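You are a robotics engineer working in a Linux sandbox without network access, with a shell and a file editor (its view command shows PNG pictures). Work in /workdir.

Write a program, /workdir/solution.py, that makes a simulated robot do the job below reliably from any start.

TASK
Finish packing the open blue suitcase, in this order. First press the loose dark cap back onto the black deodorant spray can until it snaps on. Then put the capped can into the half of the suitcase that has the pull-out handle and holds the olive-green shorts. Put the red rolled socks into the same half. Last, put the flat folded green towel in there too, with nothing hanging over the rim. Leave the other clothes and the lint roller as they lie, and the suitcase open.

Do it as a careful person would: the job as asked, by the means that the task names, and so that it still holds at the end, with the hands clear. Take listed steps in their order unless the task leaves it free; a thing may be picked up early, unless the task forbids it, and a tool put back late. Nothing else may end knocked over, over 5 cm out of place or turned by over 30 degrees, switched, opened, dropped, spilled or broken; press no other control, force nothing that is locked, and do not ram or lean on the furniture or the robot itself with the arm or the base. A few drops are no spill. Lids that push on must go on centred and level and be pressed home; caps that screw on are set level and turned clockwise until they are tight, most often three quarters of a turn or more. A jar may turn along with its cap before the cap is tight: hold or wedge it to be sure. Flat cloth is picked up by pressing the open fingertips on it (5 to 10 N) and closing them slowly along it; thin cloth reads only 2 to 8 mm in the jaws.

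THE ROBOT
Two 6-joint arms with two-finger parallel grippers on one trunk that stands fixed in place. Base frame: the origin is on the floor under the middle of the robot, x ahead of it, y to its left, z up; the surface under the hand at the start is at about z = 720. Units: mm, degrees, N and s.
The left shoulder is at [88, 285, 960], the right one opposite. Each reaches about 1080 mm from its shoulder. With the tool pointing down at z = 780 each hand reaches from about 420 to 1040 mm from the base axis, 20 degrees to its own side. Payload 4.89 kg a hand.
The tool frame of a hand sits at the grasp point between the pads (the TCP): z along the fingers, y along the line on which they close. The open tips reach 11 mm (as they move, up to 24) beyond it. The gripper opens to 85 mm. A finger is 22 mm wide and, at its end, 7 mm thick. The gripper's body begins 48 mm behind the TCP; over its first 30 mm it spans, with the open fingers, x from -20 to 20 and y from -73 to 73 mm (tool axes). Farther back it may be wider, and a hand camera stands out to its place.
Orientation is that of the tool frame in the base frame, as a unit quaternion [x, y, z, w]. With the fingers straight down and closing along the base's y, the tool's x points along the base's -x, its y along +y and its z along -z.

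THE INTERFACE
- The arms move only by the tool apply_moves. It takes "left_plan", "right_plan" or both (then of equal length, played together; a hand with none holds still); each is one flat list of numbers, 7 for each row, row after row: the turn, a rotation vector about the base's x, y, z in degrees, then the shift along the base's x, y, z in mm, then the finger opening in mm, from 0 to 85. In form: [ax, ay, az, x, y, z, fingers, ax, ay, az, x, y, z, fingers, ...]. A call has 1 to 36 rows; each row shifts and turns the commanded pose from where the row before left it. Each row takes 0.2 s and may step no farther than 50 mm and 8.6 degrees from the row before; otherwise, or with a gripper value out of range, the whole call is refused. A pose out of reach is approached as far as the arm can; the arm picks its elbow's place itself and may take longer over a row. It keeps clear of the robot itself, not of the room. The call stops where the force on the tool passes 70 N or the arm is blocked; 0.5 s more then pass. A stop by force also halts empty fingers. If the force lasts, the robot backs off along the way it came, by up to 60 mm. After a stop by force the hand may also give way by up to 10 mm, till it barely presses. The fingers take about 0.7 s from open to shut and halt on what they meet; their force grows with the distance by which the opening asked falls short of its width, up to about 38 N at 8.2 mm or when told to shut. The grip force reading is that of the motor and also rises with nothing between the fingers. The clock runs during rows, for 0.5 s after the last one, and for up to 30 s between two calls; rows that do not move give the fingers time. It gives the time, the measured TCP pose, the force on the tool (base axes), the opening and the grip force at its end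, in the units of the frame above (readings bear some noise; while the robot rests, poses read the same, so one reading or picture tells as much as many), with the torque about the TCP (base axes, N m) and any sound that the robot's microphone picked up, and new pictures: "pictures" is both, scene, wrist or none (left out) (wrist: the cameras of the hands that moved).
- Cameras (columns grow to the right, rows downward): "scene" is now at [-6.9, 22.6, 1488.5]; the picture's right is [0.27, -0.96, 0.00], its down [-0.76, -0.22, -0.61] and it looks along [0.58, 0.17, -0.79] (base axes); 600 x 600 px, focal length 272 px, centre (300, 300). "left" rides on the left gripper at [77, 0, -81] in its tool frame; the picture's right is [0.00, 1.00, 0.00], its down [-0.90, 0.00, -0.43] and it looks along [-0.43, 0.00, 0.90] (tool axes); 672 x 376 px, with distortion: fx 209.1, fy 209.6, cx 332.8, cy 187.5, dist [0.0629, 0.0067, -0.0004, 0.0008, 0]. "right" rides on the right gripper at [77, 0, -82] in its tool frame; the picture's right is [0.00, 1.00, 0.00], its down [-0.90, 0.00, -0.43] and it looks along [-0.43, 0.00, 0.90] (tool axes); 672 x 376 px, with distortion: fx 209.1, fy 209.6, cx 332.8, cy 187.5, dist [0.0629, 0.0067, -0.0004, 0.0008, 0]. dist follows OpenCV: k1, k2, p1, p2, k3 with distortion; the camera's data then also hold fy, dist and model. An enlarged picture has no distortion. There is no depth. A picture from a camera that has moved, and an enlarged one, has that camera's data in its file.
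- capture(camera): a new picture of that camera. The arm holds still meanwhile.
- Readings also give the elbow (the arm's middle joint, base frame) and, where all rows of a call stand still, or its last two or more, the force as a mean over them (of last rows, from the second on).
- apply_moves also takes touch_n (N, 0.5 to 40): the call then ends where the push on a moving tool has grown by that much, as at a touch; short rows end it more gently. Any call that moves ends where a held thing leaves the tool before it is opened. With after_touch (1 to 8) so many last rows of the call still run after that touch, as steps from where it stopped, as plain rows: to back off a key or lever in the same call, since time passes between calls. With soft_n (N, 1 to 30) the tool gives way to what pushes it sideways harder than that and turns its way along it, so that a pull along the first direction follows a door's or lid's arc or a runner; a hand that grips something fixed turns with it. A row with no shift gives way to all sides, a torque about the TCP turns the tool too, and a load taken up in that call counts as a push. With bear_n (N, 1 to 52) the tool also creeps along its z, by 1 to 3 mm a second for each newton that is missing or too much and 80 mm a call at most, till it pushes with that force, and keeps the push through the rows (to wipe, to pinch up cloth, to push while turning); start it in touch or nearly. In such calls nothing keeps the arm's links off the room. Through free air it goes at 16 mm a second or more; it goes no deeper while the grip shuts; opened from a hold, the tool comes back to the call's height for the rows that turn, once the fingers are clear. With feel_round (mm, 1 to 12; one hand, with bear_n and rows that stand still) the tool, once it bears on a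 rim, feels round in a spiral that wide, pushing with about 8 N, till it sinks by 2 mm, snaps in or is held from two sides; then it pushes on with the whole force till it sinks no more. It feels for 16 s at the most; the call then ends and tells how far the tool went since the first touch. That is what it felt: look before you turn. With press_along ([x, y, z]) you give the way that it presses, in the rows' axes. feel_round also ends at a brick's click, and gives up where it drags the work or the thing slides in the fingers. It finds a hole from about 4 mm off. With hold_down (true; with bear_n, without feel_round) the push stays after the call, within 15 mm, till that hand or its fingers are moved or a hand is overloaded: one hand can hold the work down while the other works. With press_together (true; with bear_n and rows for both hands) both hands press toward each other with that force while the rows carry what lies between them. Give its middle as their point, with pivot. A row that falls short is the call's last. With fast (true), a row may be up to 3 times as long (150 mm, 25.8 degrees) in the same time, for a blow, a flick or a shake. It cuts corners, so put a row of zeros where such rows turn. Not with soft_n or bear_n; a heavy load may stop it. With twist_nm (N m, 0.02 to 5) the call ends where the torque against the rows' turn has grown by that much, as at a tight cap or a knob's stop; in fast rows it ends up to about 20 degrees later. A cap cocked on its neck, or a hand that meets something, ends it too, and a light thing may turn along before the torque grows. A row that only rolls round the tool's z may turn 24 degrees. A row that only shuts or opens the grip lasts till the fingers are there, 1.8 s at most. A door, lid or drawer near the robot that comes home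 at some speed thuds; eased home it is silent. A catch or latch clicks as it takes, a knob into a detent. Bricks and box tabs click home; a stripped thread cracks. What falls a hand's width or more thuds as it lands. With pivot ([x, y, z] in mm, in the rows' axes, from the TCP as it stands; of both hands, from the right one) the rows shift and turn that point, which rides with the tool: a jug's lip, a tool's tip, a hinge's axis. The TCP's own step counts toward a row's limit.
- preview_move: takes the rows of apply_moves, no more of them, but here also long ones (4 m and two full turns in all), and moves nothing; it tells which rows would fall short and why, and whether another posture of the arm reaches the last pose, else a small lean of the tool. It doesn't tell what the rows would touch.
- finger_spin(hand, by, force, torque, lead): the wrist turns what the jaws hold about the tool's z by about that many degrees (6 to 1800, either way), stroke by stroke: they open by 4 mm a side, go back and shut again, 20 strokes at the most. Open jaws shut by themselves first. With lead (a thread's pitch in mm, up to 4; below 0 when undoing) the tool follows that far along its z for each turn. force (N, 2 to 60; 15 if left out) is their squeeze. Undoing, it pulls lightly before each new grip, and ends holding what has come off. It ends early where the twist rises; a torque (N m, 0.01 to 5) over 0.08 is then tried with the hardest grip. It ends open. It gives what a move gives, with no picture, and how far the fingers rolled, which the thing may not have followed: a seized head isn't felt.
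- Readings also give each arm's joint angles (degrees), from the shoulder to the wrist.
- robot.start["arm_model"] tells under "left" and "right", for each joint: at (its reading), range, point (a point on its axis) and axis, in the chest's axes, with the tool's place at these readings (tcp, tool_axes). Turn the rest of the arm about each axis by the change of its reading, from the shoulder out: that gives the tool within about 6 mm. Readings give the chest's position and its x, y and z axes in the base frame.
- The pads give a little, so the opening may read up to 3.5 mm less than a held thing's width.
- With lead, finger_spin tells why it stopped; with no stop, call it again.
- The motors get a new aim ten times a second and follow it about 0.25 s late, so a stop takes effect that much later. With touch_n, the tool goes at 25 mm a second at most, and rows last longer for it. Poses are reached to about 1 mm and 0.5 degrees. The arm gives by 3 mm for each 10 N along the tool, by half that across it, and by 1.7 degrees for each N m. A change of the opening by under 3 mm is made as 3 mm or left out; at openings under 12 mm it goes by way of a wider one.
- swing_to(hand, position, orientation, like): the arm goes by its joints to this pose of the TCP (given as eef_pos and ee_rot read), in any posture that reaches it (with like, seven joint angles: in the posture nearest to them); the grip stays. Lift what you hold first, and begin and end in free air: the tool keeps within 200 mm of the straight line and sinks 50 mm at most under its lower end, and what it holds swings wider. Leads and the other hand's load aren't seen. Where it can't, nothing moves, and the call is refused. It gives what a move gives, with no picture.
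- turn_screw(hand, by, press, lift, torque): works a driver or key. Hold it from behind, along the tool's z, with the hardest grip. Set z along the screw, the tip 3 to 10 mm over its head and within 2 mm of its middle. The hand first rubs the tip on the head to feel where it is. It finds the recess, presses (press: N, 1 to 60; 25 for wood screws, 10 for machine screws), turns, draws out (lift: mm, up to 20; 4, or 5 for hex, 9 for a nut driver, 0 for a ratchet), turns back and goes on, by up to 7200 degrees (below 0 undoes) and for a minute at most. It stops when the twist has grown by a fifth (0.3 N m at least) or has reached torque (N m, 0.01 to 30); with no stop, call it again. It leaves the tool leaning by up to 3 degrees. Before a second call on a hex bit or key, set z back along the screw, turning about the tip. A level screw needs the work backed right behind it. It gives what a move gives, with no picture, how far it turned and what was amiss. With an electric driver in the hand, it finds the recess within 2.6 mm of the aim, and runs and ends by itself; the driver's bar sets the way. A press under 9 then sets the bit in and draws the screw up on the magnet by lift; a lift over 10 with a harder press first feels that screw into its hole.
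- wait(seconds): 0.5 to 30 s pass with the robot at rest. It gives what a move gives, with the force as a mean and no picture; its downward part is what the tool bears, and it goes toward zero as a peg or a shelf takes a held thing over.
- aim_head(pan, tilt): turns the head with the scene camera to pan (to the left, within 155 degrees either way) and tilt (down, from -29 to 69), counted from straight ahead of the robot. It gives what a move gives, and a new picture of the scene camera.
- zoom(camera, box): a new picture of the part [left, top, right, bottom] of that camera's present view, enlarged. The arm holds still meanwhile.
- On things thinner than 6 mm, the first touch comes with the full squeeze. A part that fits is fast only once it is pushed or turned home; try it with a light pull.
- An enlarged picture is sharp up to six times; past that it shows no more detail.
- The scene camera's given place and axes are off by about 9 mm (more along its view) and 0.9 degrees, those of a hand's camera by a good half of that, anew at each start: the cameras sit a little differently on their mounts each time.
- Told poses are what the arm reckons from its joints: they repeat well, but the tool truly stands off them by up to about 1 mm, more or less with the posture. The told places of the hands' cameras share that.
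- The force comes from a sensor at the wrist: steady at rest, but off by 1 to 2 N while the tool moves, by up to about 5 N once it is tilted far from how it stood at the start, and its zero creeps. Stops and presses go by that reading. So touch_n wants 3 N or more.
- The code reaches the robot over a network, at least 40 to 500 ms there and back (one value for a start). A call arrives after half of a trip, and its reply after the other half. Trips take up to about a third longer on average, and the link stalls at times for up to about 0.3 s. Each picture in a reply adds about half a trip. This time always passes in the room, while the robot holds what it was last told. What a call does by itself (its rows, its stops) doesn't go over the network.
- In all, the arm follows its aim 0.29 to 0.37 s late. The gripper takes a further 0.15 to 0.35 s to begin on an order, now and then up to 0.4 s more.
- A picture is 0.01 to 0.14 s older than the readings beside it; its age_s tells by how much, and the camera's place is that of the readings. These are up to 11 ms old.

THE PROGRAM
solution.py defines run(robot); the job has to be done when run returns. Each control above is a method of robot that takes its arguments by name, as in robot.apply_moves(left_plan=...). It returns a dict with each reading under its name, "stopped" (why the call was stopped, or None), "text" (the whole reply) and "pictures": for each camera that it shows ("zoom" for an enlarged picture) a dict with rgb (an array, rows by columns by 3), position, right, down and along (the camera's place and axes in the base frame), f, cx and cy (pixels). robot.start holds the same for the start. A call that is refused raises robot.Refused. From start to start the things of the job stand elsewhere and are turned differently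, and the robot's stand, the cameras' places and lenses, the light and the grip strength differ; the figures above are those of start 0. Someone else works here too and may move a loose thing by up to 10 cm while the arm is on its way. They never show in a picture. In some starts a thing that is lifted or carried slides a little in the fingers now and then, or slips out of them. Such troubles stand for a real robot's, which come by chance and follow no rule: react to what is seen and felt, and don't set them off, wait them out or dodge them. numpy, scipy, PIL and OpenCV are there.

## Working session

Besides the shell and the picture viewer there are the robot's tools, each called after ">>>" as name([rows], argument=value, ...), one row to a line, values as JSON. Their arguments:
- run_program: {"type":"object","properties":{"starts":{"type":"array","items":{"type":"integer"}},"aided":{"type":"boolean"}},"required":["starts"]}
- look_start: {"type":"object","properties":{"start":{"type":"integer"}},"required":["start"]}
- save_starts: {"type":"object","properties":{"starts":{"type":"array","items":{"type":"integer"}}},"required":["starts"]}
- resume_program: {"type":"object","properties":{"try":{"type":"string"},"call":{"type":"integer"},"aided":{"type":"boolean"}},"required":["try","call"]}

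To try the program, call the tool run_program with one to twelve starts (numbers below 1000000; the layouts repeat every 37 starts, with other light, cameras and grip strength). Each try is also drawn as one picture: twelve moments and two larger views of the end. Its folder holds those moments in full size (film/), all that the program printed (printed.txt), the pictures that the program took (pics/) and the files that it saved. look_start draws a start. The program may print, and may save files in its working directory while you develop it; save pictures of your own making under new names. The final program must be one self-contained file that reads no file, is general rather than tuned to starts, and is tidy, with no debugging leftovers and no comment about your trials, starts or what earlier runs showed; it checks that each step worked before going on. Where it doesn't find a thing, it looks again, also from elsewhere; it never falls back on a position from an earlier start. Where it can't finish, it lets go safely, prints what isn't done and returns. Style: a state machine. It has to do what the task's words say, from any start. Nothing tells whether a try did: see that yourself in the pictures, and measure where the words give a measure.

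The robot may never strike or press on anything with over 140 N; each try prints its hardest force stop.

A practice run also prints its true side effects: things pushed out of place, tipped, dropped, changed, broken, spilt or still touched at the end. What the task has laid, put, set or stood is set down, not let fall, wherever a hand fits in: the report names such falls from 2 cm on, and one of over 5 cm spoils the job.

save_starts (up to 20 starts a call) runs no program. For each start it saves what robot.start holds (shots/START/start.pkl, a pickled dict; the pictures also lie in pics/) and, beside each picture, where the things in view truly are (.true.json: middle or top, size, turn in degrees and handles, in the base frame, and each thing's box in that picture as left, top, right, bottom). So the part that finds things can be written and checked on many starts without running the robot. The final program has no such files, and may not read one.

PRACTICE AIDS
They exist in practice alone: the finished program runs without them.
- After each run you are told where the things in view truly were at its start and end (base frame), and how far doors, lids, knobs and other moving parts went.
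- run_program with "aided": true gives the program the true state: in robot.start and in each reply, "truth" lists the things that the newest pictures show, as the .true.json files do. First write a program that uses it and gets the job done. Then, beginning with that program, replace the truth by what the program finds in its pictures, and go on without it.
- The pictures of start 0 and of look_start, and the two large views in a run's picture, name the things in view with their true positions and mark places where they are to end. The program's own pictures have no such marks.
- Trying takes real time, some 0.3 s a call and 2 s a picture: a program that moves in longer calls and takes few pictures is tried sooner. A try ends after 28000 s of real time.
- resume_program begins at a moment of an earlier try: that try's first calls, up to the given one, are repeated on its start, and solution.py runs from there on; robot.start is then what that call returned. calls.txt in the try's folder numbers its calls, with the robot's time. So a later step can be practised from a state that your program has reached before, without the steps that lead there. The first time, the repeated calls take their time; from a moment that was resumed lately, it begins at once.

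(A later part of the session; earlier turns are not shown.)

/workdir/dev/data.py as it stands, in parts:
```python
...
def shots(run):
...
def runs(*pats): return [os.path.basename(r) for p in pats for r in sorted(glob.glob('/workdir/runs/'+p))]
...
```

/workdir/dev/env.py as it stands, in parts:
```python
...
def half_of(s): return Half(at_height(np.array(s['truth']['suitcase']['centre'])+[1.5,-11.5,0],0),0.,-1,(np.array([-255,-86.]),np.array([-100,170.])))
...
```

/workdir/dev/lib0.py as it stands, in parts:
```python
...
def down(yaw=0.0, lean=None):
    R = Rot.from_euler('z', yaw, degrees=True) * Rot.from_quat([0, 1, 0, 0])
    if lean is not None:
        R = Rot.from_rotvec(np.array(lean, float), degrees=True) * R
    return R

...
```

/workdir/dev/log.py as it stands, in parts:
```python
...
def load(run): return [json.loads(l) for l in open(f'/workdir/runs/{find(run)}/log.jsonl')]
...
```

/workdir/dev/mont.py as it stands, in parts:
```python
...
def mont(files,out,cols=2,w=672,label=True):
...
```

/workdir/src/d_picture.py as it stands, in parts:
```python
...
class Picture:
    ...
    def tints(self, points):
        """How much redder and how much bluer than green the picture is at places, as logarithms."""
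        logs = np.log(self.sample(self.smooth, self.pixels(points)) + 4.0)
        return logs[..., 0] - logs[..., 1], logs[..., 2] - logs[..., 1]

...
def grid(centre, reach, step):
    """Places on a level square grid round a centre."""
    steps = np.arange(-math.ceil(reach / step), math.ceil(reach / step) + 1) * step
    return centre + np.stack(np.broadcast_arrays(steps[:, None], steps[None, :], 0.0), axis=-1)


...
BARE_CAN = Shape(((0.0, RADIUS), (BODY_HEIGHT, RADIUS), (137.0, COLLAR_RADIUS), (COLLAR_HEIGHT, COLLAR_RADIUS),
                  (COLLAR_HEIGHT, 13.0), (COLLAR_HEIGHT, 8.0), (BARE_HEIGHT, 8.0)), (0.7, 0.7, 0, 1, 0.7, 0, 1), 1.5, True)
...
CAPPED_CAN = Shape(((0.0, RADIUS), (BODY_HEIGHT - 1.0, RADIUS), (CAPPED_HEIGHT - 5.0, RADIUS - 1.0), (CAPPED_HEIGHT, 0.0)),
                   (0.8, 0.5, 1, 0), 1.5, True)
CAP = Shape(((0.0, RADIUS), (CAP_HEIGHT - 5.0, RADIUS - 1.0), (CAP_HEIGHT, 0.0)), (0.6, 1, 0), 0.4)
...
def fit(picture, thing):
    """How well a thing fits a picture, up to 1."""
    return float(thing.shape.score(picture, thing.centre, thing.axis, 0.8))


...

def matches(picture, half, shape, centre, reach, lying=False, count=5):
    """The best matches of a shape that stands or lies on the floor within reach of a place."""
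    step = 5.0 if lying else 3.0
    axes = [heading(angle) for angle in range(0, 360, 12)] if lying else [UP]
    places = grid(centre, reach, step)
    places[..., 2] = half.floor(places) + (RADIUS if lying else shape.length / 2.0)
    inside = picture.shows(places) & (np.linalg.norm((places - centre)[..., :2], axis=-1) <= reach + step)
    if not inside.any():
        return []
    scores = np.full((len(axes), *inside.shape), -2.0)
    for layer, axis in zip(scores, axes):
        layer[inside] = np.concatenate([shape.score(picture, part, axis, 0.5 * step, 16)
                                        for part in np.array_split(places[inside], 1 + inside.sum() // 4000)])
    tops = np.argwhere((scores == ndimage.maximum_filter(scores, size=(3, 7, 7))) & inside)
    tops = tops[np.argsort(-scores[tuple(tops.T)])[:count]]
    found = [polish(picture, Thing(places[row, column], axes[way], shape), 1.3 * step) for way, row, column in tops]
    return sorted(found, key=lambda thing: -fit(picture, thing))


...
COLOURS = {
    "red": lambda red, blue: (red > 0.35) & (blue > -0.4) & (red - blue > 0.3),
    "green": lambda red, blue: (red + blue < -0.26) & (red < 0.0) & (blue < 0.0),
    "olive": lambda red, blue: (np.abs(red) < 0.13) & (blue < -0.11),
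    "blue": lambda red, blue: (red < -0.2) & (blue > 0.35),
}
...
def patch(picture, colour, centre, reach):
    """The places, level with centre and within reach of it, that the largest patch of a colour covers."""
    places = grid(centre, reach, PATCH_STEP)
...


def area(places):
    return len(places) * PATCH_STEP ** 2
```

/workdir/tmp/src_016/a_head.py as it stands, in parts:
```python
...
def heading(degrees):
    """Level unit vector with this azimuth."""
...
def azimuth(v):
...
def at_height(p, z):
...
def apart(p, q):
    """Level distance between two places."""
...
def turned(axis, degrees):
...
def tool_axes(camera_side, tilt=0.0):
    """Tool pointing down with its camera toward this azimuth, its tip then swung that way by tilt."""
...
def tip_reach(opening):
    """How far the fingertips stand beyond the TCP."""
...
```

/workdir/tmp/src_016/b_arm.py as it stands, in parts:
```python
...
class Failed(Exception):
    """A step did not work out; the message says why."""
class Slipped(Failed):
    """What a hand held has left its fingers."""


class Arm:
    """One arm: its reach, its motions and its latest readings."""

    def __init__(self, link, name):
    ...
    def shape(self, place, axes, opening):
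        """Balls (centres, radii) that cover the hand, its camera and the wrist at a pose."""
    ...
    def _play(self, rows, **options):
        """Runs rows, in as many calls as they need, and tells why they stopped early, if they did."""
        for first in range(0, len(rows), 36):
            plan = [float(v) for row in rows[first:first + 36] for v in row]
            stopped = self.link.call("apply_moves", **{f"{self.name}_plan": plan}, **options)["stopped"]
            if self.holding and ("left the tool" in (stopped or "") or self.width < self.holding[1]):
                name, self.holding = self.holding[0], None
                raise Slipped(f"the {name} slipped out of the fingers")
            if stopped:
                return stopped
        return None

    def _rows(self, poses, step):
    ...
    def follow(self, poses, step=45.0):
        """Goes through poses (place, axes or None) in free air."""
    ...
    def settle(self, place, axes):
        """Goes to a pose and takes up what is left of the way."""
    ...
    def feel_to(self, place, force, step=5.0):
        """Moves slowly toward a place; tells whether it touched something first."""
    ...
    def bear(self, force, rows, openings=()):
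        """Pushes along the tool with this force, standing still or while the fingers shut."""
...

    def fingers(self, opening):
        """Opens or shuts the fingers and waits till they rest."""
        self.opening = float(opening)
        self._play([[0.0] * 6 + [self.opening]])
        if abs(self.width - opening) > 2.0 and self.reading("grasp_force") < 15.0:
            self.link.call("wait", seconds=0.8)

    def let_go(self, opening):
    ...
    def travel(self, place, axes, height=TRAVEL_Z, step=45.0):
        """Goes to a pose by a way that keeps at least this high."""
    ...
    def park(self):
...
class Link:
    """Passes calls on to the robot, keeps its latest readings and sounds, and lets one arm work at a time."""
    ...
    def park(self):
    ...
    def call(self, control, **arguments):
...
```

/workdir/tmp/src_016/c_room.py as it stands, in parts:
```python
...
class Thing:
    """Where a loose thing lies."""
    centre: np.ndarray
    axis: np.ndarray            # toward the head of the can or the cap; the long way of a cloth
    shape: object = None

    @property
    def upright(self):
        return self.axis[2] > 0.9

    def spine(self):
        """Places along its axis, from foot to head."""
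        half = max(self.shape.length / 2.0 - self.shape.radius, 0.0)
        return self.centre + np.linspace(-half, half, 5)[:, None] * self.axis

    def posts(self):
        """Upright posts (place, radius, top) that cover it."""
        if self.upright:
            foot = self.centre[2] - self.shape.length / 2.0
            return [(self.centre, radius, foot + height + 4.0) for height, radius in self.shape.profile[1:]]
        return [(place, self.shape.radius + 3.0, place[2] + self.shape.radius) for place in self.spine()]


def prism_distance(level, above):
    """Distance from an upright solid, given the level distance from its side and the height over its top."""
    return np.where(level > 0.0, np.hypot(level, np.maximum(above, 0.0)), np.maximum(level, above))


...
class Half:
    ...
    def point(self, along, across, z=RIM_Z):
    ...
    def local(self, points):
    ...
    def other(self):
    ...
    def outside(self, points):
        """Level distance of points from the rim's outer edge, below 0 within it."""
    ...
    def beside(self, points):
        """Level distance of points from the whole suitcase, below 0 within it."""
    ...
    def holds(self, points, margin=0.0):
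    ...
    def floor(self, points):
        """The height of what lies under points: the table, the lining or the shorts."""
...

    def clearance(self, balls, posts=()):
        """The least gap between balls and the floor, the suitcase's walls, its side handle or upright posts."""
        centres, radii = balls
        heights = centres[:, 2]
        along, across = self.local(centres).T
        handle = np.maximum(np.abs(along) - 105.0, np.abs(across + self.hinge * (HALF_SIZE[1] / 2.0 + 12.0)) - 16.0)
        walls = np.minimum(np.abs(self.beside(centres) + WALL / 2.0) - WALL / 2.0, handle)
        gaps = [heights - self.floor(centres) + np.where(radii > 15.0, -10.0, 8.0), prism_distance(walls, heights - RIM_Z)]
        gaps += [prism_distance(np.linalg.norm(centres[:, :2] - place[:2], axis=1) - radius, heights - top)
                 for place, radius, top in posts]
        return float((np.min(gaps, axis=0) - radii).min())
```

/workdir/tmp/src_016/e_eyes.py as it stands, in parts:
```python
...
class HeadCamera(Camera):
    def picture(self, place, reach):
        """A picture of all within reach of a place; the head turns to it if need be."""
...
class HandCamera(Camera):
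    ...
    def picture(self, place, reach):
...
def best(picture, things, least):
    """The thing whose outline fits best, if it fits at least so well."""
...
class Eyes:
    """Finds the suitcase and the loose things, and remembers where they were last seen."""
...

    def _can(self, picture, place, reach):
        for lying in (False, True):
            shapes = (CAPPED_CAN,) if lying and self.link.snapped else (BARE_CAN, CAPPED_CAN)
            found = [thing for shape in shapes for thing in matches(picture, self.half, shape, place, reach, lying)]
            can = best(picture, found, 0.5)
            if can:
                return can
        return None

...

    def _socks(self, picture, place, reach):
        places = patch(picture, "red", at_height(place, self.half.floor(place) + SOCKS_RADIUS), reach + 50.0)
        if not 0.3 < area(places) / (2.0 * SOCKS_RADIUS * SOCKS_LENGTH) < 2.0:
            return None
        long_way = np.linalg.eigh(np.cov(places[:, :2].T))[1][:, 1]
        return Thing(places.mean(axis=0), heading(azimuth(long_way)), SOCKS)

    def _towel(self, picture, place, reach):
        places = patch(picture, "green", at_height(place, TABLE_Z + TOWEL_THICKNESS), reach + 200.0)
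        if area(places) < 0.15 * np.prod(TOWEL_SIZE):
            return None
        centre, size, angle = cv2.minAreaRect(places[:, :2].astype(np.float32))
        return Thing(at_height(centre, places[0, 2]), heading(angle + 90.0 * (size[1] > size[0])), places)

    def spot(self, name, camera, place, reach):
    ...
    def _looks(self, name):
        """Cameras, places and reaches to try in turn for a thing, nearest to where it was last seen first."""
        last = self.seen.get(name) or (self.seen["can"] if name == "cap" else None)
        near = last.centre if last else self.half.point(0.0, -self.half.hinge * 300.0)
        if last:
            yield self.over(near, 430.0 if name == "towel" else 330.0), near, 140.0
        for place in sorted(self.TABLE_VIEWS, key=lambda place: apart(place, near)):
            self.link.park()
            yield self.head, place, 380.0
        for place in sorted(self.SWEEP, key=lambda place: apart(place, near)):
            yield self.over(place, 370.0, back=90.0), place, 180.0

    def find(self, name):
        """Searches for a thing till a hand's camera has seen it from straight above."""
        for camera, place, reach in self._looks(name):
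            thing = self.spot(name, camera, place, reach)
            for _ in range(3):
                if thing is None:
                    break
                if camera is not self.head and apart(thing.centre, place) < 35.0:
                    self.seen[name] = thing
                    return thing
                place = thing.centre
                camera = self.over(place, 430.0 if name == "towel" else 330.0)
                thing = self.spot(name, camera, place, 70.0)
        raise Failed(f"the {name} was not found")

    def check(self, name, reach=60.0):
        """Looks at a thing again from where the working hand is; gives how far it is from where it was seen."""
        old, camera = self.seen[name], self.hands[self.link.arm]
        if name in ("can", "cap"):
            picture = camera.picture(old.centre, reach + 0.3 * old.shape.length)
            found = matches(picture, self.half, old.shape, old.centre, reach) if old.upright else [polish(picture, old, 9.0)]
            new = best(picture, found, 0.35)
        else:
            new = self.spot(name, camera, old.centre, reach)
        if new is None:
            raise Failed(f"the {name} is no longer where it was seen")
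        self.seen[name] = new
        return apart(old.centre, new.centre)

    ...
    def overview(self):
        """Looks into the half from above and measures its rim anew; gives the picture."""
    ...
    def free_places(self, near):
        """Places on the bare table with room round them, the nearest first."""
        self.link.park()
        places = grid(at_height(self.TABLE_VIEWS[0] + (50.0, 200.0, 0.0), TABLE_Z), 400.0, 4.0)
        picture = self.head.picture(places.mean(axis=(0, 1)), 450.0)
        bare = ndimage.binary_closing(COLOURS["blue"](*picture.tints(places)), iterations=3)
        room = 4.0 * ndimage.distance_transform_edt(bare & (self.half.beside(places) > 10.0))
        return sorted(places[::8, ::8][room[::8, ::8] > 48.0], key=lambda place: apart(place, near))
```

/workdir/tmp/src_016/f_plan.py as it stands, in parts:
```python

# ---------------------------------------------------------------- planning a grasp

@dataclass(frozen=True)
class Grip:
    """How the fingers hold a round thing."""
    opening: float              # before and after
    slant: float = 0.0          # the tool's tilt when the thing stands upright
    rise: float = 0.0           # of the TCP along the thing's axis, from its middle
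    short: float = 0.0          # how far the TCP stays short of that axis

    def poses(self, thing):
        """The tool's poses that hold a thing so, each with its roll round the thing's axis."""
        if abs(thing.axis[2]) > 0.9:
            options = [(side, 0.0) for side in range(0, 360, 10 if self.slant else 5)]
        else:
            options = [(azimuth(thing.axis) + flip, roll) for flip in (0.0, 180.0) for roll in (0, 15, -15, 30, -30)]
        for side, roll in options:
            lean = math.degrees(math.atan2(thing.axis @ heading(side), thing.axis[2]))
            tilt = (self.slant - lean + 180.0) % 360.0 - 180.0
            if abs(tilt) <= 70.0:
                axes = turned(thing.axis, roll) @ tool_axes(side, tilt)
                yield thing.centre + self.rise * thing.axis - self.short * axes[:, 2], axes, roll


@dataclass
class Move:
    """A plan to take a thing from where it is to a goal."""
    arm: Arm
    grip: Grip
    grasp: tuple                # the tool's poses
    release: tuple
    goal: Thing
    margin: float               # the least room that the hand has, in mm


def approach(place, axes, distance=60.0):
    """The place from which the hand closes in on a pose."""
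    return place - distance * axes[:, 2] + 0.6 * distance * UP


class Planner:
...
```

View /workdir/tmp/m.png

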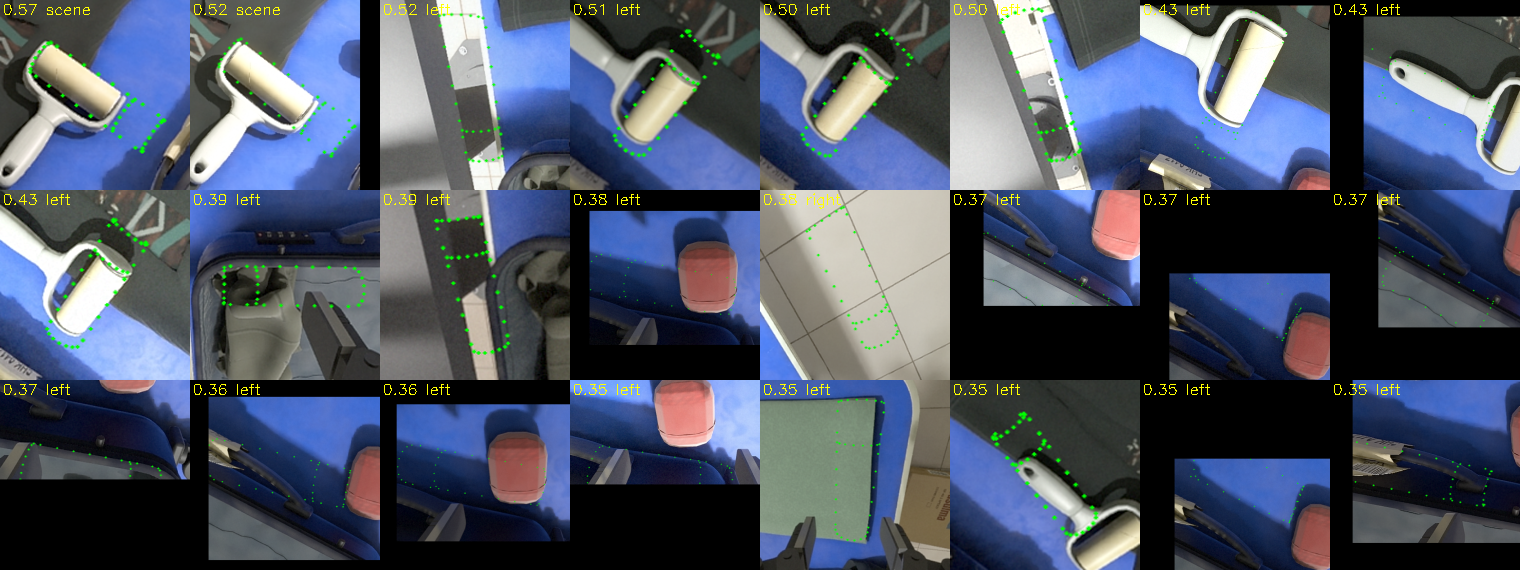

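```bash
cd /workdir && cat > dev/edit.py <<'EOF'
def sub(p,*pairs):
    s=open('/workdir/src/'+p).read()
    for a,b in pairs:
        assert s.count(a)==1,(p,a,s.count(a)); s=s.replace(a,b)
    open('/workdir/src/'+p,'w').write(s)
def between(p,a,b,new):
    s=open('/workdir/src/'+p).read(); assert s.count(a)==1,(a,s.count(a)); i=s.index(a); j=s.index(b,i) if b else len(s)
    open('/workdir/src/'+p,'w').write(s[:i]+new+s[j:])
EOF
python3 - <<'EOF'
exec(open('/workdir/dev/edit.py').read())
sub('b_arm.py',
('''    """What a hand held has left its fingers."""
''','''    """What a hand held has left its fingers."""

    def __init__(self, name, place):
        super().__init__(f"the {name} slipped out of the fingers")
        self.name, self.place = name, place
'''),
('''                raise Slipped(f"the {name} slipped out of the fingers")''','''                raise Slipped(name, self.place)'''),
('''    def fingers(self, opening):''','''    def drag(self, shift, force):
        """Moves level while it pushes down with this force."""
        self._play(self._rows([(self.place + shift, None)], 4.0), bear_n=force)

    def fingers(self, opening):'''))
sub('c_room.py',
('''        return self.axis[2] > 0.9
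''','''        """Whether it stands on one of its ends."""
        return abs(self.axis[2]) > 0.9

    @property
    def top(self):
        return self.centre + (self.shape.length / 2.0 if self.upright else self.shape.radius) * UP

    def shifted(self, shift):
        return replace(self, centre=self.centre + shift)
'''))
sub('d_picture.py',
('''def area(places):''','''def shows_table(picture, thing):
    """Whether the blue of the table is seen where a thing would hide it."""
    places = thing.centre + np.linspace(-0.42, 0.42, 9)[:, None] * thing.shape.length * thing.axis
    return COLOURS["blue"](*picture.tints(places)).sum() >= 2


def area(places):'''))
between('e_eyes.py','    def _can(self','    def _socks(self','''    def _solid(self, picture, place, reach, standing, lying, possible):
        """The best match of a standing shape if it is a clear one, else the best of all standing and lying ones."""
        found = []
        for shapes, lies in ((standing, False), (lying, True)):
            found += [thing for shape in shapes for thing in matches(picture, self.half, shape, place, reach, lies)
                      if possible(thing) and not shows_table(picture, thing)]
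            thing = best(picture, found, 0.5 if lies else 0.62)
            if thing and (thing.upright or fit(picture, thing) > 0.55):
                return thing
        return None

    def _can(self, picture, place, reach):
        shapes = BARE_CAN, CAPPED_CAN
        return self._solid(picture, place, reach, shapes, shapes[self.link.snapped:], lambda can: True)

    def _cap(self, picture, place, reach):
        def clear_of_can(cap):
            sight = cap.centre + np.linspace(0.0, 0.6, 40)[:, None, None] * (picture.position - cap.centre)
            return np.linalg.norm(sight - self.seen["can"].spine(), axis=-1).min() > RADIUS + 12.0

        return self._solid(picture, place, reach, [CAP], [CAP], clear_of_can)

''')
sub('d_picture.py',('lying=False, count=5):','lying=False, count=6):'))
sub('e_eyes.py',
('''        for place in sorted(self.TABLE_VIEWS, key=lambda place: apart(place, near)):
            self.link.park()
            yield self.head, place, 380.0
''','''        views = [(self.head, place, 380.0) for place in self.TABLE_VIEWS]
        views += [(camera, at_height(arm.rest[0], TABLE_Z), 220.0) for arm, camera in self.hands.items()]
        for view in sorted(views, key=lambda view: apart(view[1], near)):
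            self.link.park()
            yield view
'''),
('''                    self.seen[name] = thing
                    return thing
''','''                    return self._remember(name, thing)
'''),
('''    def find(self, name):''','''    def _remember(self, name, thing):
        """Notes where a thing is; pictures do not tell the cap's two ends apart, so they keep their sense."""
        if name == "cap" and name in self.seen and thing.axis @ self.seen[name].axis < -0.7:
            thing.axis = -thing.axis
        self.seen[name] = thing
        return thing

    def find(self, name):'''),
('''        self.seen[name] = new
        return apart(old.centre, new.centre)''','''        return apart(old.centre, self._remember(name, new).centre)'''))
open('/workdir/src/f_plan.py','w').write('''

# ---------------------------------------------------------------- planning a grasp

@dataclass(frozen=True)
class Grip:
    """How the fingers hold a round thing."""
    opening: float              # before and after
    slant: float = 0.0          # the tool's tilt when the thing stands on its foot
    rise: float = 0.0           # of the TCP along the thing's axis, from its middle
    short: float = 0.0          # how far the TCP stays short of that axis

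    def poses(self, thing):
        """The tool's poses that hold a thing so, each with its roll round the thing's axis."""
        if thing.upright:
            options = [(side, 0.0) for side in range(0, 360, 10 if self.slant else 5)]
        else:
            options = [(azimuth(thing.axis) + flip, roll) for flip in (0.0, 180.0) for roll in (0, 15, -15, 30, -30)]
        for side, roll in options:
            lean = math.degrees(math.atan2(thing.axis @ heading(side), thing.axis[2]))
            tilt = (self.slant - lean + 180.0) % 360.0 - 180.0
            if abs(tilt) <= 70.0:
                axes = turned(thing.axis, roll) @ tool_axes(side, tilt)
                yield thing.centre + self.rise * thing.axis - self.short * axes[:, 2], axes, roll


@dataclass
class Move:
    """A plan to take a thing from where it is to a goal."""
    arm: Arm
    grip: Grip
    grasp: tuple                # the tool's poses
    release: tuple = None
    goal: Thing = None
    room: float = 0.0           # round the hand at the grasp, in mm


def approach(place, axes, distance=60.0):
    """The place from which the hand closes in on a pose: behind and above it, between the planes of the pads."""
    return place - distance * axes[:, 2] + 0.6 * distance * (UP - axes[2, 1] * axes[:, 1])


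class Planner:
    """Chooses the arm, the grip and the poses that leave the hand most room."""

    AMPLE = 10.0

    def __init__(self, arms, half, posts):
        self.arms, self.half, self.posts = arms, half, posts

    def pose(self, arm, grip, thing):
        """The best pose for a grip on a thing, as (merit, room, pose)."""
        options, present = [(-1e3, -1e3, None)], arm.roll(arm.place, arm.axes)
        for place, axes, roll in grip.poses(thing):
            above = at_height(approach(place, axes), max(TRAVEL_Z, place[2] + 60.0))
            ease = min(arm.ease(place, axes), arm.ease(above, axes))
            if ease > 0.0:
                room = self.half.clearance(arm.shape(place, axes, grip.opening), self.posts)
                merit = min(room, ease / 2.0, self.AMPLE) + 0.002 * min(room, ease / 2.0) - 0.1 * abs(roll)
                options.append((merit - 1e-4 * abs(arm.roll(place, axes) - present), room, (place, axes)))
        return max(options, key=lambda option: option[0])

    def move(self, thing, grips, goals):
        """The best way to take a thing to one of the goals; earlier grips and goals, and the left arm, are preferred."""
        top, chosen = -100.0, None
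        for arm in self.arms:
            for rank, grip in enumerate(grips):
                cost = 0.5 * rank + 5.0 * (1.0 - arm.side)
                merit, room, grasp = self.pose(arm, grip, thing)
                for goal in goals:
                    detour = 0.04 * apart(goal.centre, goals[0].centre)
                    if min(merit, self.AMPLE - detour) - cost <= top:
                        break
                    goal_merit, _, release = self.pose(arm, grip, goal)
                    if min(merit, goal_merit - detour) - cost > top:
                        top = min(merit, goal_merit - detour) - cost
                        chosen = Move(arm, grip, grasp, release, goal, room)
        if chosen is None:
            raise Failed("no hand can reach it")
        return chosen

    def room_round(self, thing):
        """The level gap between a thing and the walls or posts."""
        places = thing.spine()
        return float(self.half.level_gap(places, self.posts).min()) - thing.shape.radius

    def beds(self, shape, along, across):
        """Free places for a thing to lie across the half, the nearest to the wished one first."""
        half, beds = self.half, []
        for place in grid(half.point(along, across, LINING_Z + shape.radius), 300.0, 15.0).reshape(-1, 3):
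            bed = Thing(place, heading(half.yaw + 90.0), shape)
            if self.room_round(bed) > 15.0 and half.holds(place) and np.all(half.floor(bed.spine()) == LINING_Z):
                beds.append(bed)
        beds.sort(key=lambda bed: apart(bed.centre, half.point(along, across)))
        return [replace(bed, axis=way * bed.axis) for bed in beds[:90] for way in (1.0, -1.0)]
''')
between('c_room.py','    def clearance(self',None,'''    def _obstacles(self, points, posts):
        """The level distance of points from the walls, the side handle and each upright post, with their heights."""
        along, across = self.local(points).T
        handle = np.maximum(np.abs(along) - 105.0, np.abs(across + self.hinge * (HALF_SIZE[1] / 2.0 + 12.0)) - 16.0)
        walls = np.minimum(np.abs(half.outside(points) + WALL / 2.0) - WALL / 2.0 for half in (self, self.other()))
        return [(walls, RIM_Z), (handle, RIM_Z)] + [
            (np.linalg.norm(points[:, :2] - place[:2], axis=1) - radius, top) for place, radius, top in posts]

    def level_gap(self, points, posts=()):
        return np.min([level for level, _ in self._obstacles(points, posts)], axis=0)

    def clearance(self, balls, posts=()):
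        """The least gap between balls and the floor or any obstacle."""
        centres, radii = balls
        heights = centres[:, 2]
        gaps = [prism_distance(level, heights - top) for level, top in self._obstacles(centres, posts)]
        gaps.append(heights - self.floor(centres) + np.where(radii > 15.0, -10.0, 8.0))
        return float((np.min(gaps, axis=0) - radii).min())
''')
sub('c_room.py',('''        walls = np.minimum(np.abs(half.outside(points) + WALL / 2.0) - WALL / 2.0 for half in (self, self.other()))
''','''        walls = np.abs(self.beside(points) + WALL / 2.0) - WALL / 2.0
'''))
EOF
grep -n "goal of\|mark" -m3 start0/pics/000_scene.json | head -3; cat > tmp/t27.py <<'EOF'
exec(open('/workdir/dev/env.py').read())
ims=[]
for r in runs('016_*','015_*'):
    I=[s for s in shots(r) if s['state']=='inspect' and s['zoom']]
    if I: im=cv2.imread(I[-1]['file']); h,w=im.shape[:2]; ims.append(im[:, w//8:w-w//8])
mont(ims,'/workdir/tmp/m.png',4,390)
EOF
python3 tmp/t27.py
```

```text
(no output)
```

View /workdir/tmp/m.png

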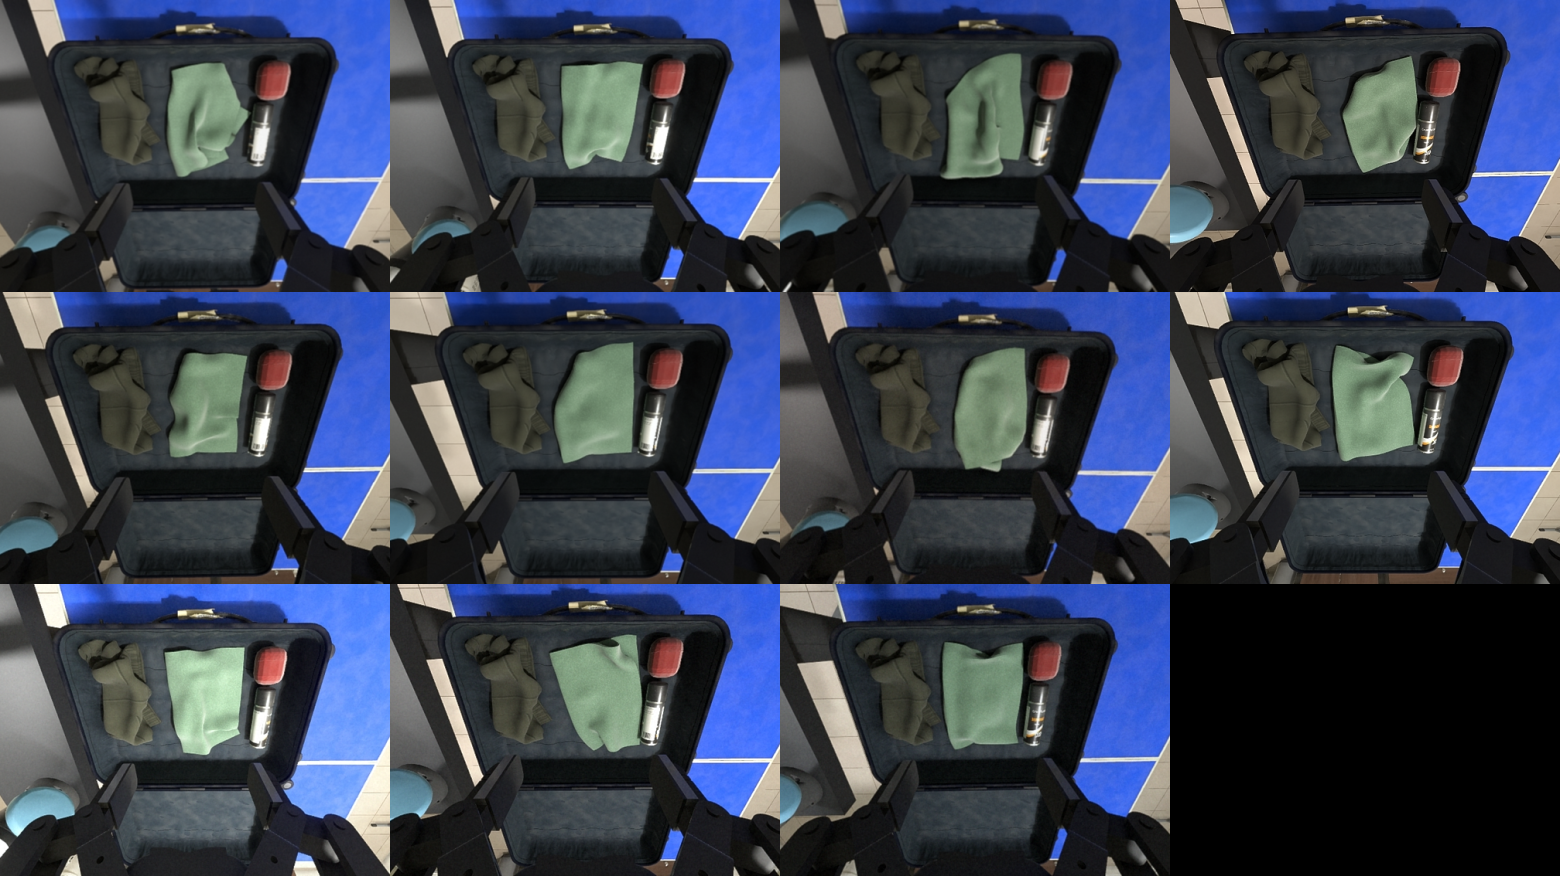

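```bash
cd /workdir && cat > src/g_job.py <<'EOF'


# ---------------------------------------------------------------- the job

class State(Enum):
    SURVEY = auto()
    SIZE_UP = auto()
    STAND_CAN = auto()
    PROBE_CAP = auto()
    TURN_CAP = auto()
    TAKE_CAP = auto()
    SEAT_CAP = auto()
    PRESS_CAP = auto()
    PACK_CAN = auto()
    PACK_SOCKS = auto()
    TAKE_TOWEL = auto()
    LAY_TOWEL = auto()
    INSPECT = auto()
    DONE = auto()


# The steps of the job and their states; after a setback a step starts over from its first state.
STEPS = (
    ("look over the table", (State.SURVEY,)),
    ("cap the can and pack it", (State.SIZE_UP, State.STAND_CAN, State.PROBE_CAP, State.TURN_CAP, State.TAKE_CAP,
                                 State.SEAT_CAP, State.PRESS_CAP, State.PACK_CAN)),
    ("pack the socks", (State.PACK_SOCKS,)),
    ("pack the towel", (State.TAKE_TOWEL, State.LAY_TOWEL, State.INSPECT)),
)
MOST_VISITS = 30                # to one state
MOST_REPEATS = 5                # of one setback, slips aside

CAN_BED, SOCKS_BED, TOWEL_BED = (175.0, -15.0), (180.0, 125.0), 30.0    # along and across the half
CAP_OPENING = 62.0


class Job:
    def __init__(self, robot):
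        self.link = Link(robot)
        self.eyes = Eyes(self.link)
        self.troubles = Failed, robot.Refused
        self.visits = Counter()
        self.move = None
        self.cap_in_doubt = False       # whether it may stand on its head

    def run(self):
        state, setbacks = State.SURVEY, Counter()
        while state is not State.DONE:
            step = next(index for index, (_, states) in enumerate(STEPS) if state in states)
            self.visits[state] += 1
            if self.visits[state] > MOST_VISITS or MOST_REPEATS in setbacks.values():
                print("Not done:", "; ".join(name for name, _ in STEPS[step:]))
                break
            try:
                state = getattr(self, state.name.lower())()
            except self.troubles as trouble:
                print(f"{state.name}: {trouble}")
                if isinstance(trouble, Slipped):
                    self.eyes.lose(trouble.name, trouble.place)
                else:
                    setbacks[state, str(trouble)] += 1
                self.cap_in_doubt |= "cap" in self.eyes.seen
                self.safely(self.free_hand)
                state = STEPS[step][1][0]
        self.safely(self.link.park)

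    def safely(self, action):
        try:
            action()
        except self.troubles as trouble:
            print(trouble)

    def free_hand(self):
        """Sets down what the working hand still holds, opens it and lifts it clear."""
        arm = self.link.arm
        if arm.holding:
            self.safely(lambda: self.put(*self.move.grasp))
        if arm.width < OPEN - 20.0:
            arm.let_go(arm.width + 15.0)
        arm.go(at_height(arm.place, max(arm.place[2], TRAVEL_Z)), step=25.0)

    # Touching things, taking them and putting them down.

    def planner(self, *obstacles):
        posts = [post for name in obstacles if name in self.eyes.seen for post in self.eyes.seen[name].posts()]
        return Planner(self.link.arms, self.eyes.half, posts)

    def touch(self, place, planner, way=UP):
        """Lowers the shut fingertips on a place, their long side along a level way if one is given; tells if it is felt."""
        spot = Thing(place + tip_reach(0.0) * UP, way)
        move = planner.move(spot, [Grip(0.0, 0.0 if spot.upright else 90.0)], [spot])
        arm = self.link.use(move.arm)
        arm.opening = 0.0
        arm.travel(spot.centre + 35.0 * UP, move.grasp[1])
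        arm.fingers(0.0)
        return arm.feel_to(spot.centre - 14.0 * UP, 3.5, 4.0)

    def make_room(self, name, planner):
        """Draws a thing away from what hems it in, with the fingertips on its top."""
        thing = self.eyes.seen[name]
        way = max((heading(azimuth(thing.axis) + turn) for turn in range(0, 360, 30)),
                  key=lambda way: planner.room_round(thing.shifted(20.0 * way)))
        if not self.touch(thing.top - 7.0 * way, planner, way):
            raise Failed(f"the top of the {name} was not felt")
        arm = self.link.arm
        arm.drag(42.0 * way, 5.0)
        arm.go(arm.place + 40.0 * UP, step=20.0)
        self.eyes.find(name)

    def close_in(self, name, planner, grips, goals):
        """Brings the open fingers round a thing, looking again on the way."""
        for _ in range(7):
            thing = self.eyes.seen[name]
            self.move = planner.move(thing, grips, goals or [thing])
            if self.move.room < -1.0 and not (name == "can" and thing.upright):
                self.make_room(name, planner)
                continue
            place, axes = self.move.grasp
            arm, near = self.link.use(self.move.arm), approach(place, axes)
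            arm.opening = self.move.grip.opening
            arm.travel(at_height(near, max(near[2] + 80.0, TRAVEL_Z - 25.0)), axes)
            if self.eyes.check(name, 110.0) > 6.0:
                continue
            if arm.feel_to(near, 4.0):
                raise Failed(f"the hand met something on its way to the {name}")
            if self.eyes.check(name) > 6.0:
                continue
            place = place + at_height(self.eyes.seen[name].centre - thing.centre, 0.0)
            if arm.feel_to(place, 4.0) and np.linalg.norm(arm.place - place) > 10.0:
                raise Failed(f"the hand met something beside the {name}")
            return
        raise Failed(f"the hand could not get round the {name}")

    def pick(self, name, planner, grips, goals=None):
        """Grips a thing so that it can be put down at one of the goals, and lifts it, away from the table's edge."""
        self.close_in(name, planner, grips, goals)
        arm, half, thing = self.link.arm, self.eyes.half, self.eyes.seen[name]
        width, squeeze = 2.0 * thing.shape.radius, 6.0 if thing.shape is CAP else 15.0
        arm.fingers(width - squeeze)
        if not width - 5.0 < arm.width < width + 6.0:
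            raise Failed(f"the fingers did not close round the {name}")
        arm.holding = (name, width - 0.78 * squeeze)
        self.move.grasp = (arm.place, self.move.grasp[1])
        inward = 110.0 * heading(half.yaw)
        if half.local(thing.centre)[0] > -200.0 or planner.room_round(thing.shifted(inward)) < 12.0:
            inward[:] = 0.0
        height = max(TRAVEL_Z, RIM_Z + 85.0 + thing.top[2] - thing.centre[2])
        arm.follow([(arm.place + 35.0 * UP, None), (at_height(arm.place + inward, height), None)], 30.0)

    def put(self, place, axes):
        """Carries the held thing to a pose, turning it over the suitcase if it can; sets it down and backs off."""
        arm = self.link.arm
        turn_at = next((spot for spot in np.linspace(arm.place, at_height(place, arm.place[2]), 30)
                        if self.eyes.half.holds(spot, 90.0) and min(arm.ease(spot, arm.axes), arm.ease(spot, axes)) > 10.0),
                       arm.place)
        arm.follow([(turn_at, None), (at_height(turn_at, max(turn_at[2] - 50.0, TRAVEL_Z)), axes)], 35.0)
        arm.travel(place + 70.0 * UP, axes, step=30.0)
        if not arm.feel_to(place - 30.0 * UP, 4.5):
            raise Failed("nothing was felt to set it down on")
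        if arm.place[2] > place[2] + 12.0:
            arm.feel_to(place, 10.0)
        arm.let_go(min(self.move.grip.opening, arm.width + 20.0))
        near = approach(arm.place, axes)
        arm.follow([(near, None), (at_height(near, max(near[2], TRAVEL_Z)), None)], 25.0)

    def transfer(self, name, planner, grips, goals):
        """Takes a thing to one of the goals and gives it as it is seen there."""
        if not goals:
            raise Failed(f"there is no free place for the {name}")
        self.pick(name, planner, grips, goals)
        self.put(*self.move.release)
        self.eyes.seen[name] = self.move.goal
        return self.eyes.find(name)

    # The states; each gives the next one.

    def survey(self):
        self.eyes.survey()
        return State.SIZE_UP

    def size_up(self):
        can = self.eyes.find("can")
        if can.shape is CAPPED_CAN and self.link.snapped:
            return State.PACK_CAN
        if not can.upright:
            return State.STAND_CAN
        if can.shape is CAPPED_CAN:
            return State.PRESS_CAP
        cap = self.eyes.find("cap")
        self.link.heard.clear()
        if not cap.upright:
            return State.TURN_CAP
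        return State.PROBE_CAP if self.cap_in_doubt else State.TAKE_CAP

    def stand_can(self):
        can = self.eyes.seen["can"]
        goals = [Thing(place + can.shape.length / 2.0 * UP, UP, can.shape) for place in self.eyes.free_places(can.centre)]
        grips = [Grip(opening, slant, -10.0, short) for opening, short in ((75.0, 3.0), (62.0, 10.0)) for slant in (65.0, 50.0)]
        if not self.transfer("can", self.planner("cap"), grips, goals).upright:
            raise Failed("the can did not stay standing")
        return State.SIZE_UP

    def probe_cap(self):
        cap = self.eyes.seen["cap"]
        closed = self.touch(cap.top, self.planner("can"))
        self.link.arm.go(self.link.arm.place + 60.0 * UP, step=20.0)
        cap.axis, self.cap_in_doubt = UP if closed else -UP, False
        return State.TAKE_CAP if closed else State.TURN_CAP

    def turn_cap(self):
        """Stands a lying cap up, or lays down one that stands on its head."""
        cap = self.eyes.seen["cap"]
        places = self.eyes.free_places(cap.centre)
        if cap.upright:
            goals = [Thing(place + RADIUS * UP, heading(way), CAP) for place in places for way in range(0, 360, 45)]
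        else:
            goals = [Thing(place + CAP_HEIGHT / 2.0 * UP, UP, CAP) for place in places]
        grips = [Grip(CAP_OPENING, slant + 90.0 * cap.upright, 0.0, 7.0) for slant in (60.0, 50.0, 68.0)]
        self.cap_in_doubt = True
        self.transfer("cap", self.planner("can"), grips, goals)
        return State.SIZE_UP

    def take_cap(self):
        grips = [Grip(CAP_OPENING, slant, 8.5) for slant in (0.0, 15.0, 30.0)]
        self.pick("cap", self.planner("can"), grips)
        return State.SEAT_CAP

    def seat_cap(self):
        arm, (grasp, axes) = self.move.arm, self.move.grasp
        can = self.eyes.find("can")
        if not (can.upright and can.shape is BARE_CAN):
            raise Failed("the can no longer stands ready")
        grip_height = grasp[2] - self.eyes.half.floor(self.eyes.seen["cap"].centre)
        seat = can.centre + (BODY_HEIGHT - BARE_HEIGHT / 2.0 + grip_height) * UP
        self.link.use(arm).travel(seat + 70.0 * UP, axes)
        arm.settle(seat + 65.0 * UP, axes)
        touched = arm.feel_to(seat - 10.0 * UP, 3.5, 4.0)
        if not self.link.snapped and not (touched and arm.place[2] - seat[2] < 11.0):
            arm.go(seat + 80.0 * UP, step=15.0)
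            raise Failed("the cap did not come down on its seat")
        arm.let_go(CAP_OPENING + 8.0)
        arm.go(seat + 75.0 * UP, step=25.0)
        self.eyes.seen["can"] = Thing(can.centre + (CAPPED_HEIGHT - BARE_HEIGHT) / 2.0 * UP, UP, CAPPED_CAN)
        del self.eyes.seen["cap"]
        return State.PRESS_CAP

    def press_cap(self):
        can = self.eyes.find("can")
        if not (can.upright and can.shape is CAPPED_CAN):
            raise Failed("the cap does not sit on the can")
        if not self.touch(can.top, self.planner()):
            raise Failed("the cap's top was not felt")
        arm = self.link.arm
        for force in (10.0, 20.0, 30.0, 41.0, 52.0):
            if not self.link.snapped:
                arm.bear(force, 7)
        arm.go(arm.place + 45.0 * UP, step=15.0)
        if not self.link.snapped:
            raise Failed("the cap did not snap on")
        return State.SIZE_UP

    def pack_can(self):
        planner = self.planner()
        if self.eyes.seen["can"].upright:
            grips = [Grip(OPEN, slant) for slant in (65.0, 55.0, 45.0)]
        else:
            grips = [Grip(opening, slant, 0.0, short) for opening, short in ((75.0, 2.0), (62.0, 10.0))
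                     for slant in (90.0, -90.0)]
        can = self.transfer("can", planner, grips, planner.beds(CAPPED_CAN, *CAN_BED))
        if not (self.link.snapped and can.shape is CAPPED_CAN and self.eyes.half.holds(can.spine())):
            raise Failed("the can does not lie capped in the suitcase")
        return State.PACK_SOCKS

    def pack_socks(self):
        self.eyes.find("socks")
        planner = self.planner("can")
        grips = [Grip(80.0, slant) for slant in (90.0, 75.0, 105.0)]
        socks = self.transfer("socks", planner, grips, planner.beds(SOCKS, *SOCKS_BED))
        if not self.eyes.half.holds(socks.spine()):
            raise Failed("the socks do not lie in the suitcase")
        return State.TAKE_TOWEL

    def take_towel(self):
        towel = self.eyes.find("towel")
        by_edge = towel.flat and self.visits[State.TAKE_TOWEL] <= 3
        place, axes = self.over_towel_edge() if by_edge else self.over_towel_middle()
        arm = self.link.arm
        arm.feel_to(place, 4.0, 3.0)
        arm.bear(9.0 if by_edge else 6.0, 4, list(range(52, -1, -4)) + [0] * 4)
        self.link.call("wait", seconds=0.8)
        if arm.width < (6.3 if by_edge else 2.0):
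            raise Failed("the fingers did not pinch enough of the towel")
        arm.holding = ("towel", 1.2)
        self.move = Move(arm, Grip(45.0), (arm.place, axes))
        middle = self.eyes.seen["towel"].centre if by_edge else place
        arm.follow([(at_height(place + 0.2 * (middle - place), arm.place[2] + 100.0), None),
                    (at_height(middle, 1150.0), tool_axes(180.0))], 25.0)
        return State.LAY_TOWEL

    def over_towel_edge(self):
        """Brings the fingers astride the flat towel's outer short edge, where both layers end; gives the pinch's pose."""
        arm = self.link.arm
        for _ in range(4):
            towel = self.eyes.seen["towel"]
            outward = towel.axis * math.copysign(arm.side, towel.axis[1] * arm.side) * arm.side
            place = towel.centre + (TOWEL_SIZE[0] / 2.0 - 18.0) * outward
            axes = turned(np.cross(outward, UP), -9.0) @ tool_axes(azimuth(outward) + 90.0 * arm.side)
            arm.opening = 56.0
            arm.travel(place + 110.0 * UP, axes)
            if self.eyes.check("towel") < 8.0:
                arm.go(place + 45.0 * UP, axes)
                return place, axes
        raise Failed("the towel does not stay in one place")

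    def over_towel_middle(self):
        """Brings the fingers over the rumpled towel, clear of the walls and the packed things; gives the pinch's pose."""
        towel, half, planner = self.eyes.seen["towel"], self.eyes.half, self.planner("can", "socks")
        places = towel.places[::11]
        cover = (np.linalg.norm(places[:, None] - places, axis=-1) < 40.0).mean(axis=1)
        gaps = half.level_gap(places, planner.posts) - 30.0 * (half.floor(places) == SHORTS_Z)
        merits = cover / cover.max() + np.minimum(gaps / 50.0, 1.0) - np.linalg.norm(places - towel.centre, axis=1) / 600.0
        place = places[merits.argmax()]
        spot = Thing(at_height(place, half.floor(place) + 20.0), UP)
        move = planner.move(spot, [Grip(56.0)], [spot])
        arm = self.link.use(move.arm)
        arm.opening = move.grip.opening
        arm.travel(at_height(place, RIM_Z + 50.0), move.grasp[1])
        return spot.centre - 15.0 * UP, move.grasp[1]

    def lay_towel(self):
        """Lets the hanging towel's end down on the half's far side and lays it out toward the arm's own side."""
        arm, half = self.link.arm, self.eyes.half

        def point(across, z):
            return half.point(TOWEL_BED, arm.side * across, z)

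        upright = tool_axes(180.0)
        reaching = turned(heading(180.0 + 20.0 * arm.side), 25.0 * arm.side) @ upright
        lined_up = point(np.clip(arm.side * half.local(arm.place)[1], 0.0, 400.0), 1180.0)
        arm.follow([(lined_up, None), (point(-115.0, 1160.0), reaching)], 35.0)
        arm.follow([(point(-125.0, 1062.0), None), (point(-80.0, 1000.0), None), (point(20.0, 888.0), upright),
                    (point(70.0, 837.0), None)], 15.0)
        arm.feel_to(point(122.0, 785.0), 6.0)
        arm.let_go(45.0)
        arm.go(at_height(arm.place, TRAVEL_Z))
        self.eyes.lose("towel", point(0.0, 0.0))
        return State.INSPECT

    def inspect(self):
        picture = self.eyes.overview()
        half = self.eyes.half
        towel = patch(picture, "green", half.point(0.0, 0.0), 400.0)
        if area(towel) < 8000.0 or not half.holds(towel, -3.0):
            raise Failed("the towel does not lie wholly within the rim")
        return State.DONE


def run(robot):
    Job(robot).run()
EOF
python3 - <<'EOF'
exec(open('/workdir/dev/edit.py').read())
sub('g_job.py',('towel.axis * math.copysign(arm.side, towel.axis[1] * arm.side) * arm.side','towel.axis * math.copysign(1.0, towel.axis[1] * arm.side)'))
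sub('c_room.py',
('''def prism_distance(''','''@dataclass
class Cloth(Thing):
    """Where a cloth lies, and the places that it covers."""
    places: np.ndarray = None
    flat: bool = False


def prism_distance('''),
('''# toward the head of the can or the cap; the long way of a cloth''','''# toward the head of the can or the cap, else its long way'''))
sub('e_eyes.py',
('''        return Thing(at_height(centre, places[0, 2]), heading(angle + 90.0 * (size[1] > size[0])), places)
''','''        centre = at_height(centre, places[0, 2])
        flat = (np.abs(np.sort(size) - np.sort(TOWEL_SIZE)).max() < 30.0 and area(places) > 0.85 * np.prod(size)
                and self.half.beside(places).min() > 0.0)
        return Cloth(centre, heading(angle + 90.0 * (size[1] > size[0])), places=places, flat=flat)
'''),
('''    def find(self, name):''','''    def lose(self, name, place):
        """Notes that a thing has come down somewhere under a place."""
        self.seen[name] = replace(self.seen[name], centre=at_height(place, self.half.floor(place) + RADIUS))

    def find(self, name):'''),
('''room[::8, ::8] > 48.0], key=lambda place: apart(place, near))''','''room[::8, ::8] > 38.0], key=lambda place: apart(place, near))[:25]'''))
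between('f_plan.py','    def pose(self','    def room_round','''    def pose(self, arm, grip, thing, roll_before):
        """The best pose for a grip on a thing, as (merit, room, pose); the less the last joint turns, the better."""
        options = [(-1e3, -1e3, None)]
        for place, axes, roll in grip.poses(thing):
            above = at_height(approach(place, axes), max(TRAVEL_Z, place[2] + 60.0))
            ease = min(arm.ease(place, axes), arm.ease(above, axes))
            if ease > 0.0:
                room = self.half.clearance(arm.shape(place, axes, grip.opening), self.posts)
                margin = min(room, ease / 2.0)
                merit = min(margin, self.AMPLE) + 0.01 * min(margin - 40.0, 0.0) - 0.1 * abs(roll)
                options.append((merit - 0.002 * abs(arm.roll(place, axes) - roll_before), room, (place, axes)))
        return max(options, key=lambda option: option[0])

    def move(self, thing, grips, goals):
        """The best way to take a thing to one of the goals; earlier grips and goals, and the left arm, are preferred."""
        top, chosen = -200.0, None
        for arm in self.arms:
            for rank, grip in enumerate(grips):
                merit, room, grasp = self.pose(arm, grip, thing, arm.roll(arm.place, arm.axes))
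                merit -= 0.8 * rank + 5.0 * (1.0 - arm.side)
                for goal in goals:
                    bound = merit - 0.04 * apart(goal.centre, goals[0].centre)
                    if bound + self.AMPLE > top:
                        goal_merit, _, release = self.pose(arm, grip, goal, arm.roll(*grasp))
                        if bound + goal_merit > top:
                            top, chosen = bound + goal_merit, Move(arm, grip, grasp, release, goal, room)
        if chosen is None:
            raise Failed("no hand can reach it")
        return chosen

''')
EOF
cat > tmp/t28.py <<'EOF'
exec(open('/workdir/dev/env.py').read())
class L: pass
def arms_at(read):
    l=L(); l.readings=read; return [Arm(l,'left'),Arm(l,'right')]
import pickle
read=[s for s in shots('016_start100') if s['n']==49 or s['n']==48][0]['read']; arms=arms_at(read)
for st in range(0,37,3):
    T={t['name']:t for f in sorted(glob.glob(f'/workdir/shots/{st}/pics/*.true.json')) for t in (lambda j: j if isinstance(j,list) else j.get('things',j))(json.load(open(f)))}
    h=half_of({'truth':T}); can=Thing(np.array(T['deodorant can']['centre']),UP,BARE_CAN); cap=Thing(np.array(T['lid']['centre']),UP,CAP)
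    t0=time.time(); m=Planner(arms,h,can.posts()).move(cap,[Grip(62.,s,8.5) for s in(0.,15.,30.)],[cap]); o=f'{st} d{apart(can.centre,cap.centre):.0f} cap {m.arm.name} sl{m.grip.slant} room {m.room:.0f} {time.time()-t0:.1f}s'
    p=Planner(arms,h,[]); cc=Thing(can.centre+6.5*UP,UP,CAPPED_CAN)
    t0=time.time(); m=p.move(cc,[Grip(85.,s) for s in(65.,55.,45.)],p.beds(CAPPED_CAN,175,-15)); o+=f' | can {m.arm.name} sl{m.grip.slant} side {azimuth(m.grasp[1][:,0]):.0f} room {m.room:.0f} bed {h.local(m.goal.centre).round()} {azimuth(m.goal.axis):.0f} roll {m.arm.roll(*m.grasp):.0f}>{m.arm.roll(*m.release):.0f} {time.time()-t0:.1f}s'
    p=Planner(arms,h,m.goal.posts()); so=Thing(np.array(T['clean rolled socks']['centre']),heading(103),SOCKS)
    t0=time.time(); m=p.move(so,[Grip(80.,s) for s in(90.,75.,105.)],p.beds(SOCKS,180,125)); o+=f' | socks sl{m.grip.slant} room {m.room:.0f} bed {h.local(m.goal.centre).round()} roll {m.arm.roll(*m.grasp):.0f}>{m.arm.roll(*m.release):.0f} {time.time()-t0:.1f}s'
    print(o)
EOF
python3 tmp/t28.py
```

```text
0 d111 cap left sl0.0 room 18 0.2s | can left sl65.0 side -140 room 42 bed [175. -15.] 90 roll -20>60 0.2s | socks sl90.0 room 12 bed [180. 125.] roll 63>-115 0.2sTraceback (most recent call last):
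  File "/workdir/tmp/t28.py", line 9, in <module>
    h=half_of({'truth':T}); can=Thing(np.array(T['deodorant can']['centre']),UP,BARE_CAN); cap=Thing(np.array(T['lid']['centre']),UP,CAP)
                                                                                                              ~^^^^^^^
KeyError: 'lid'
```

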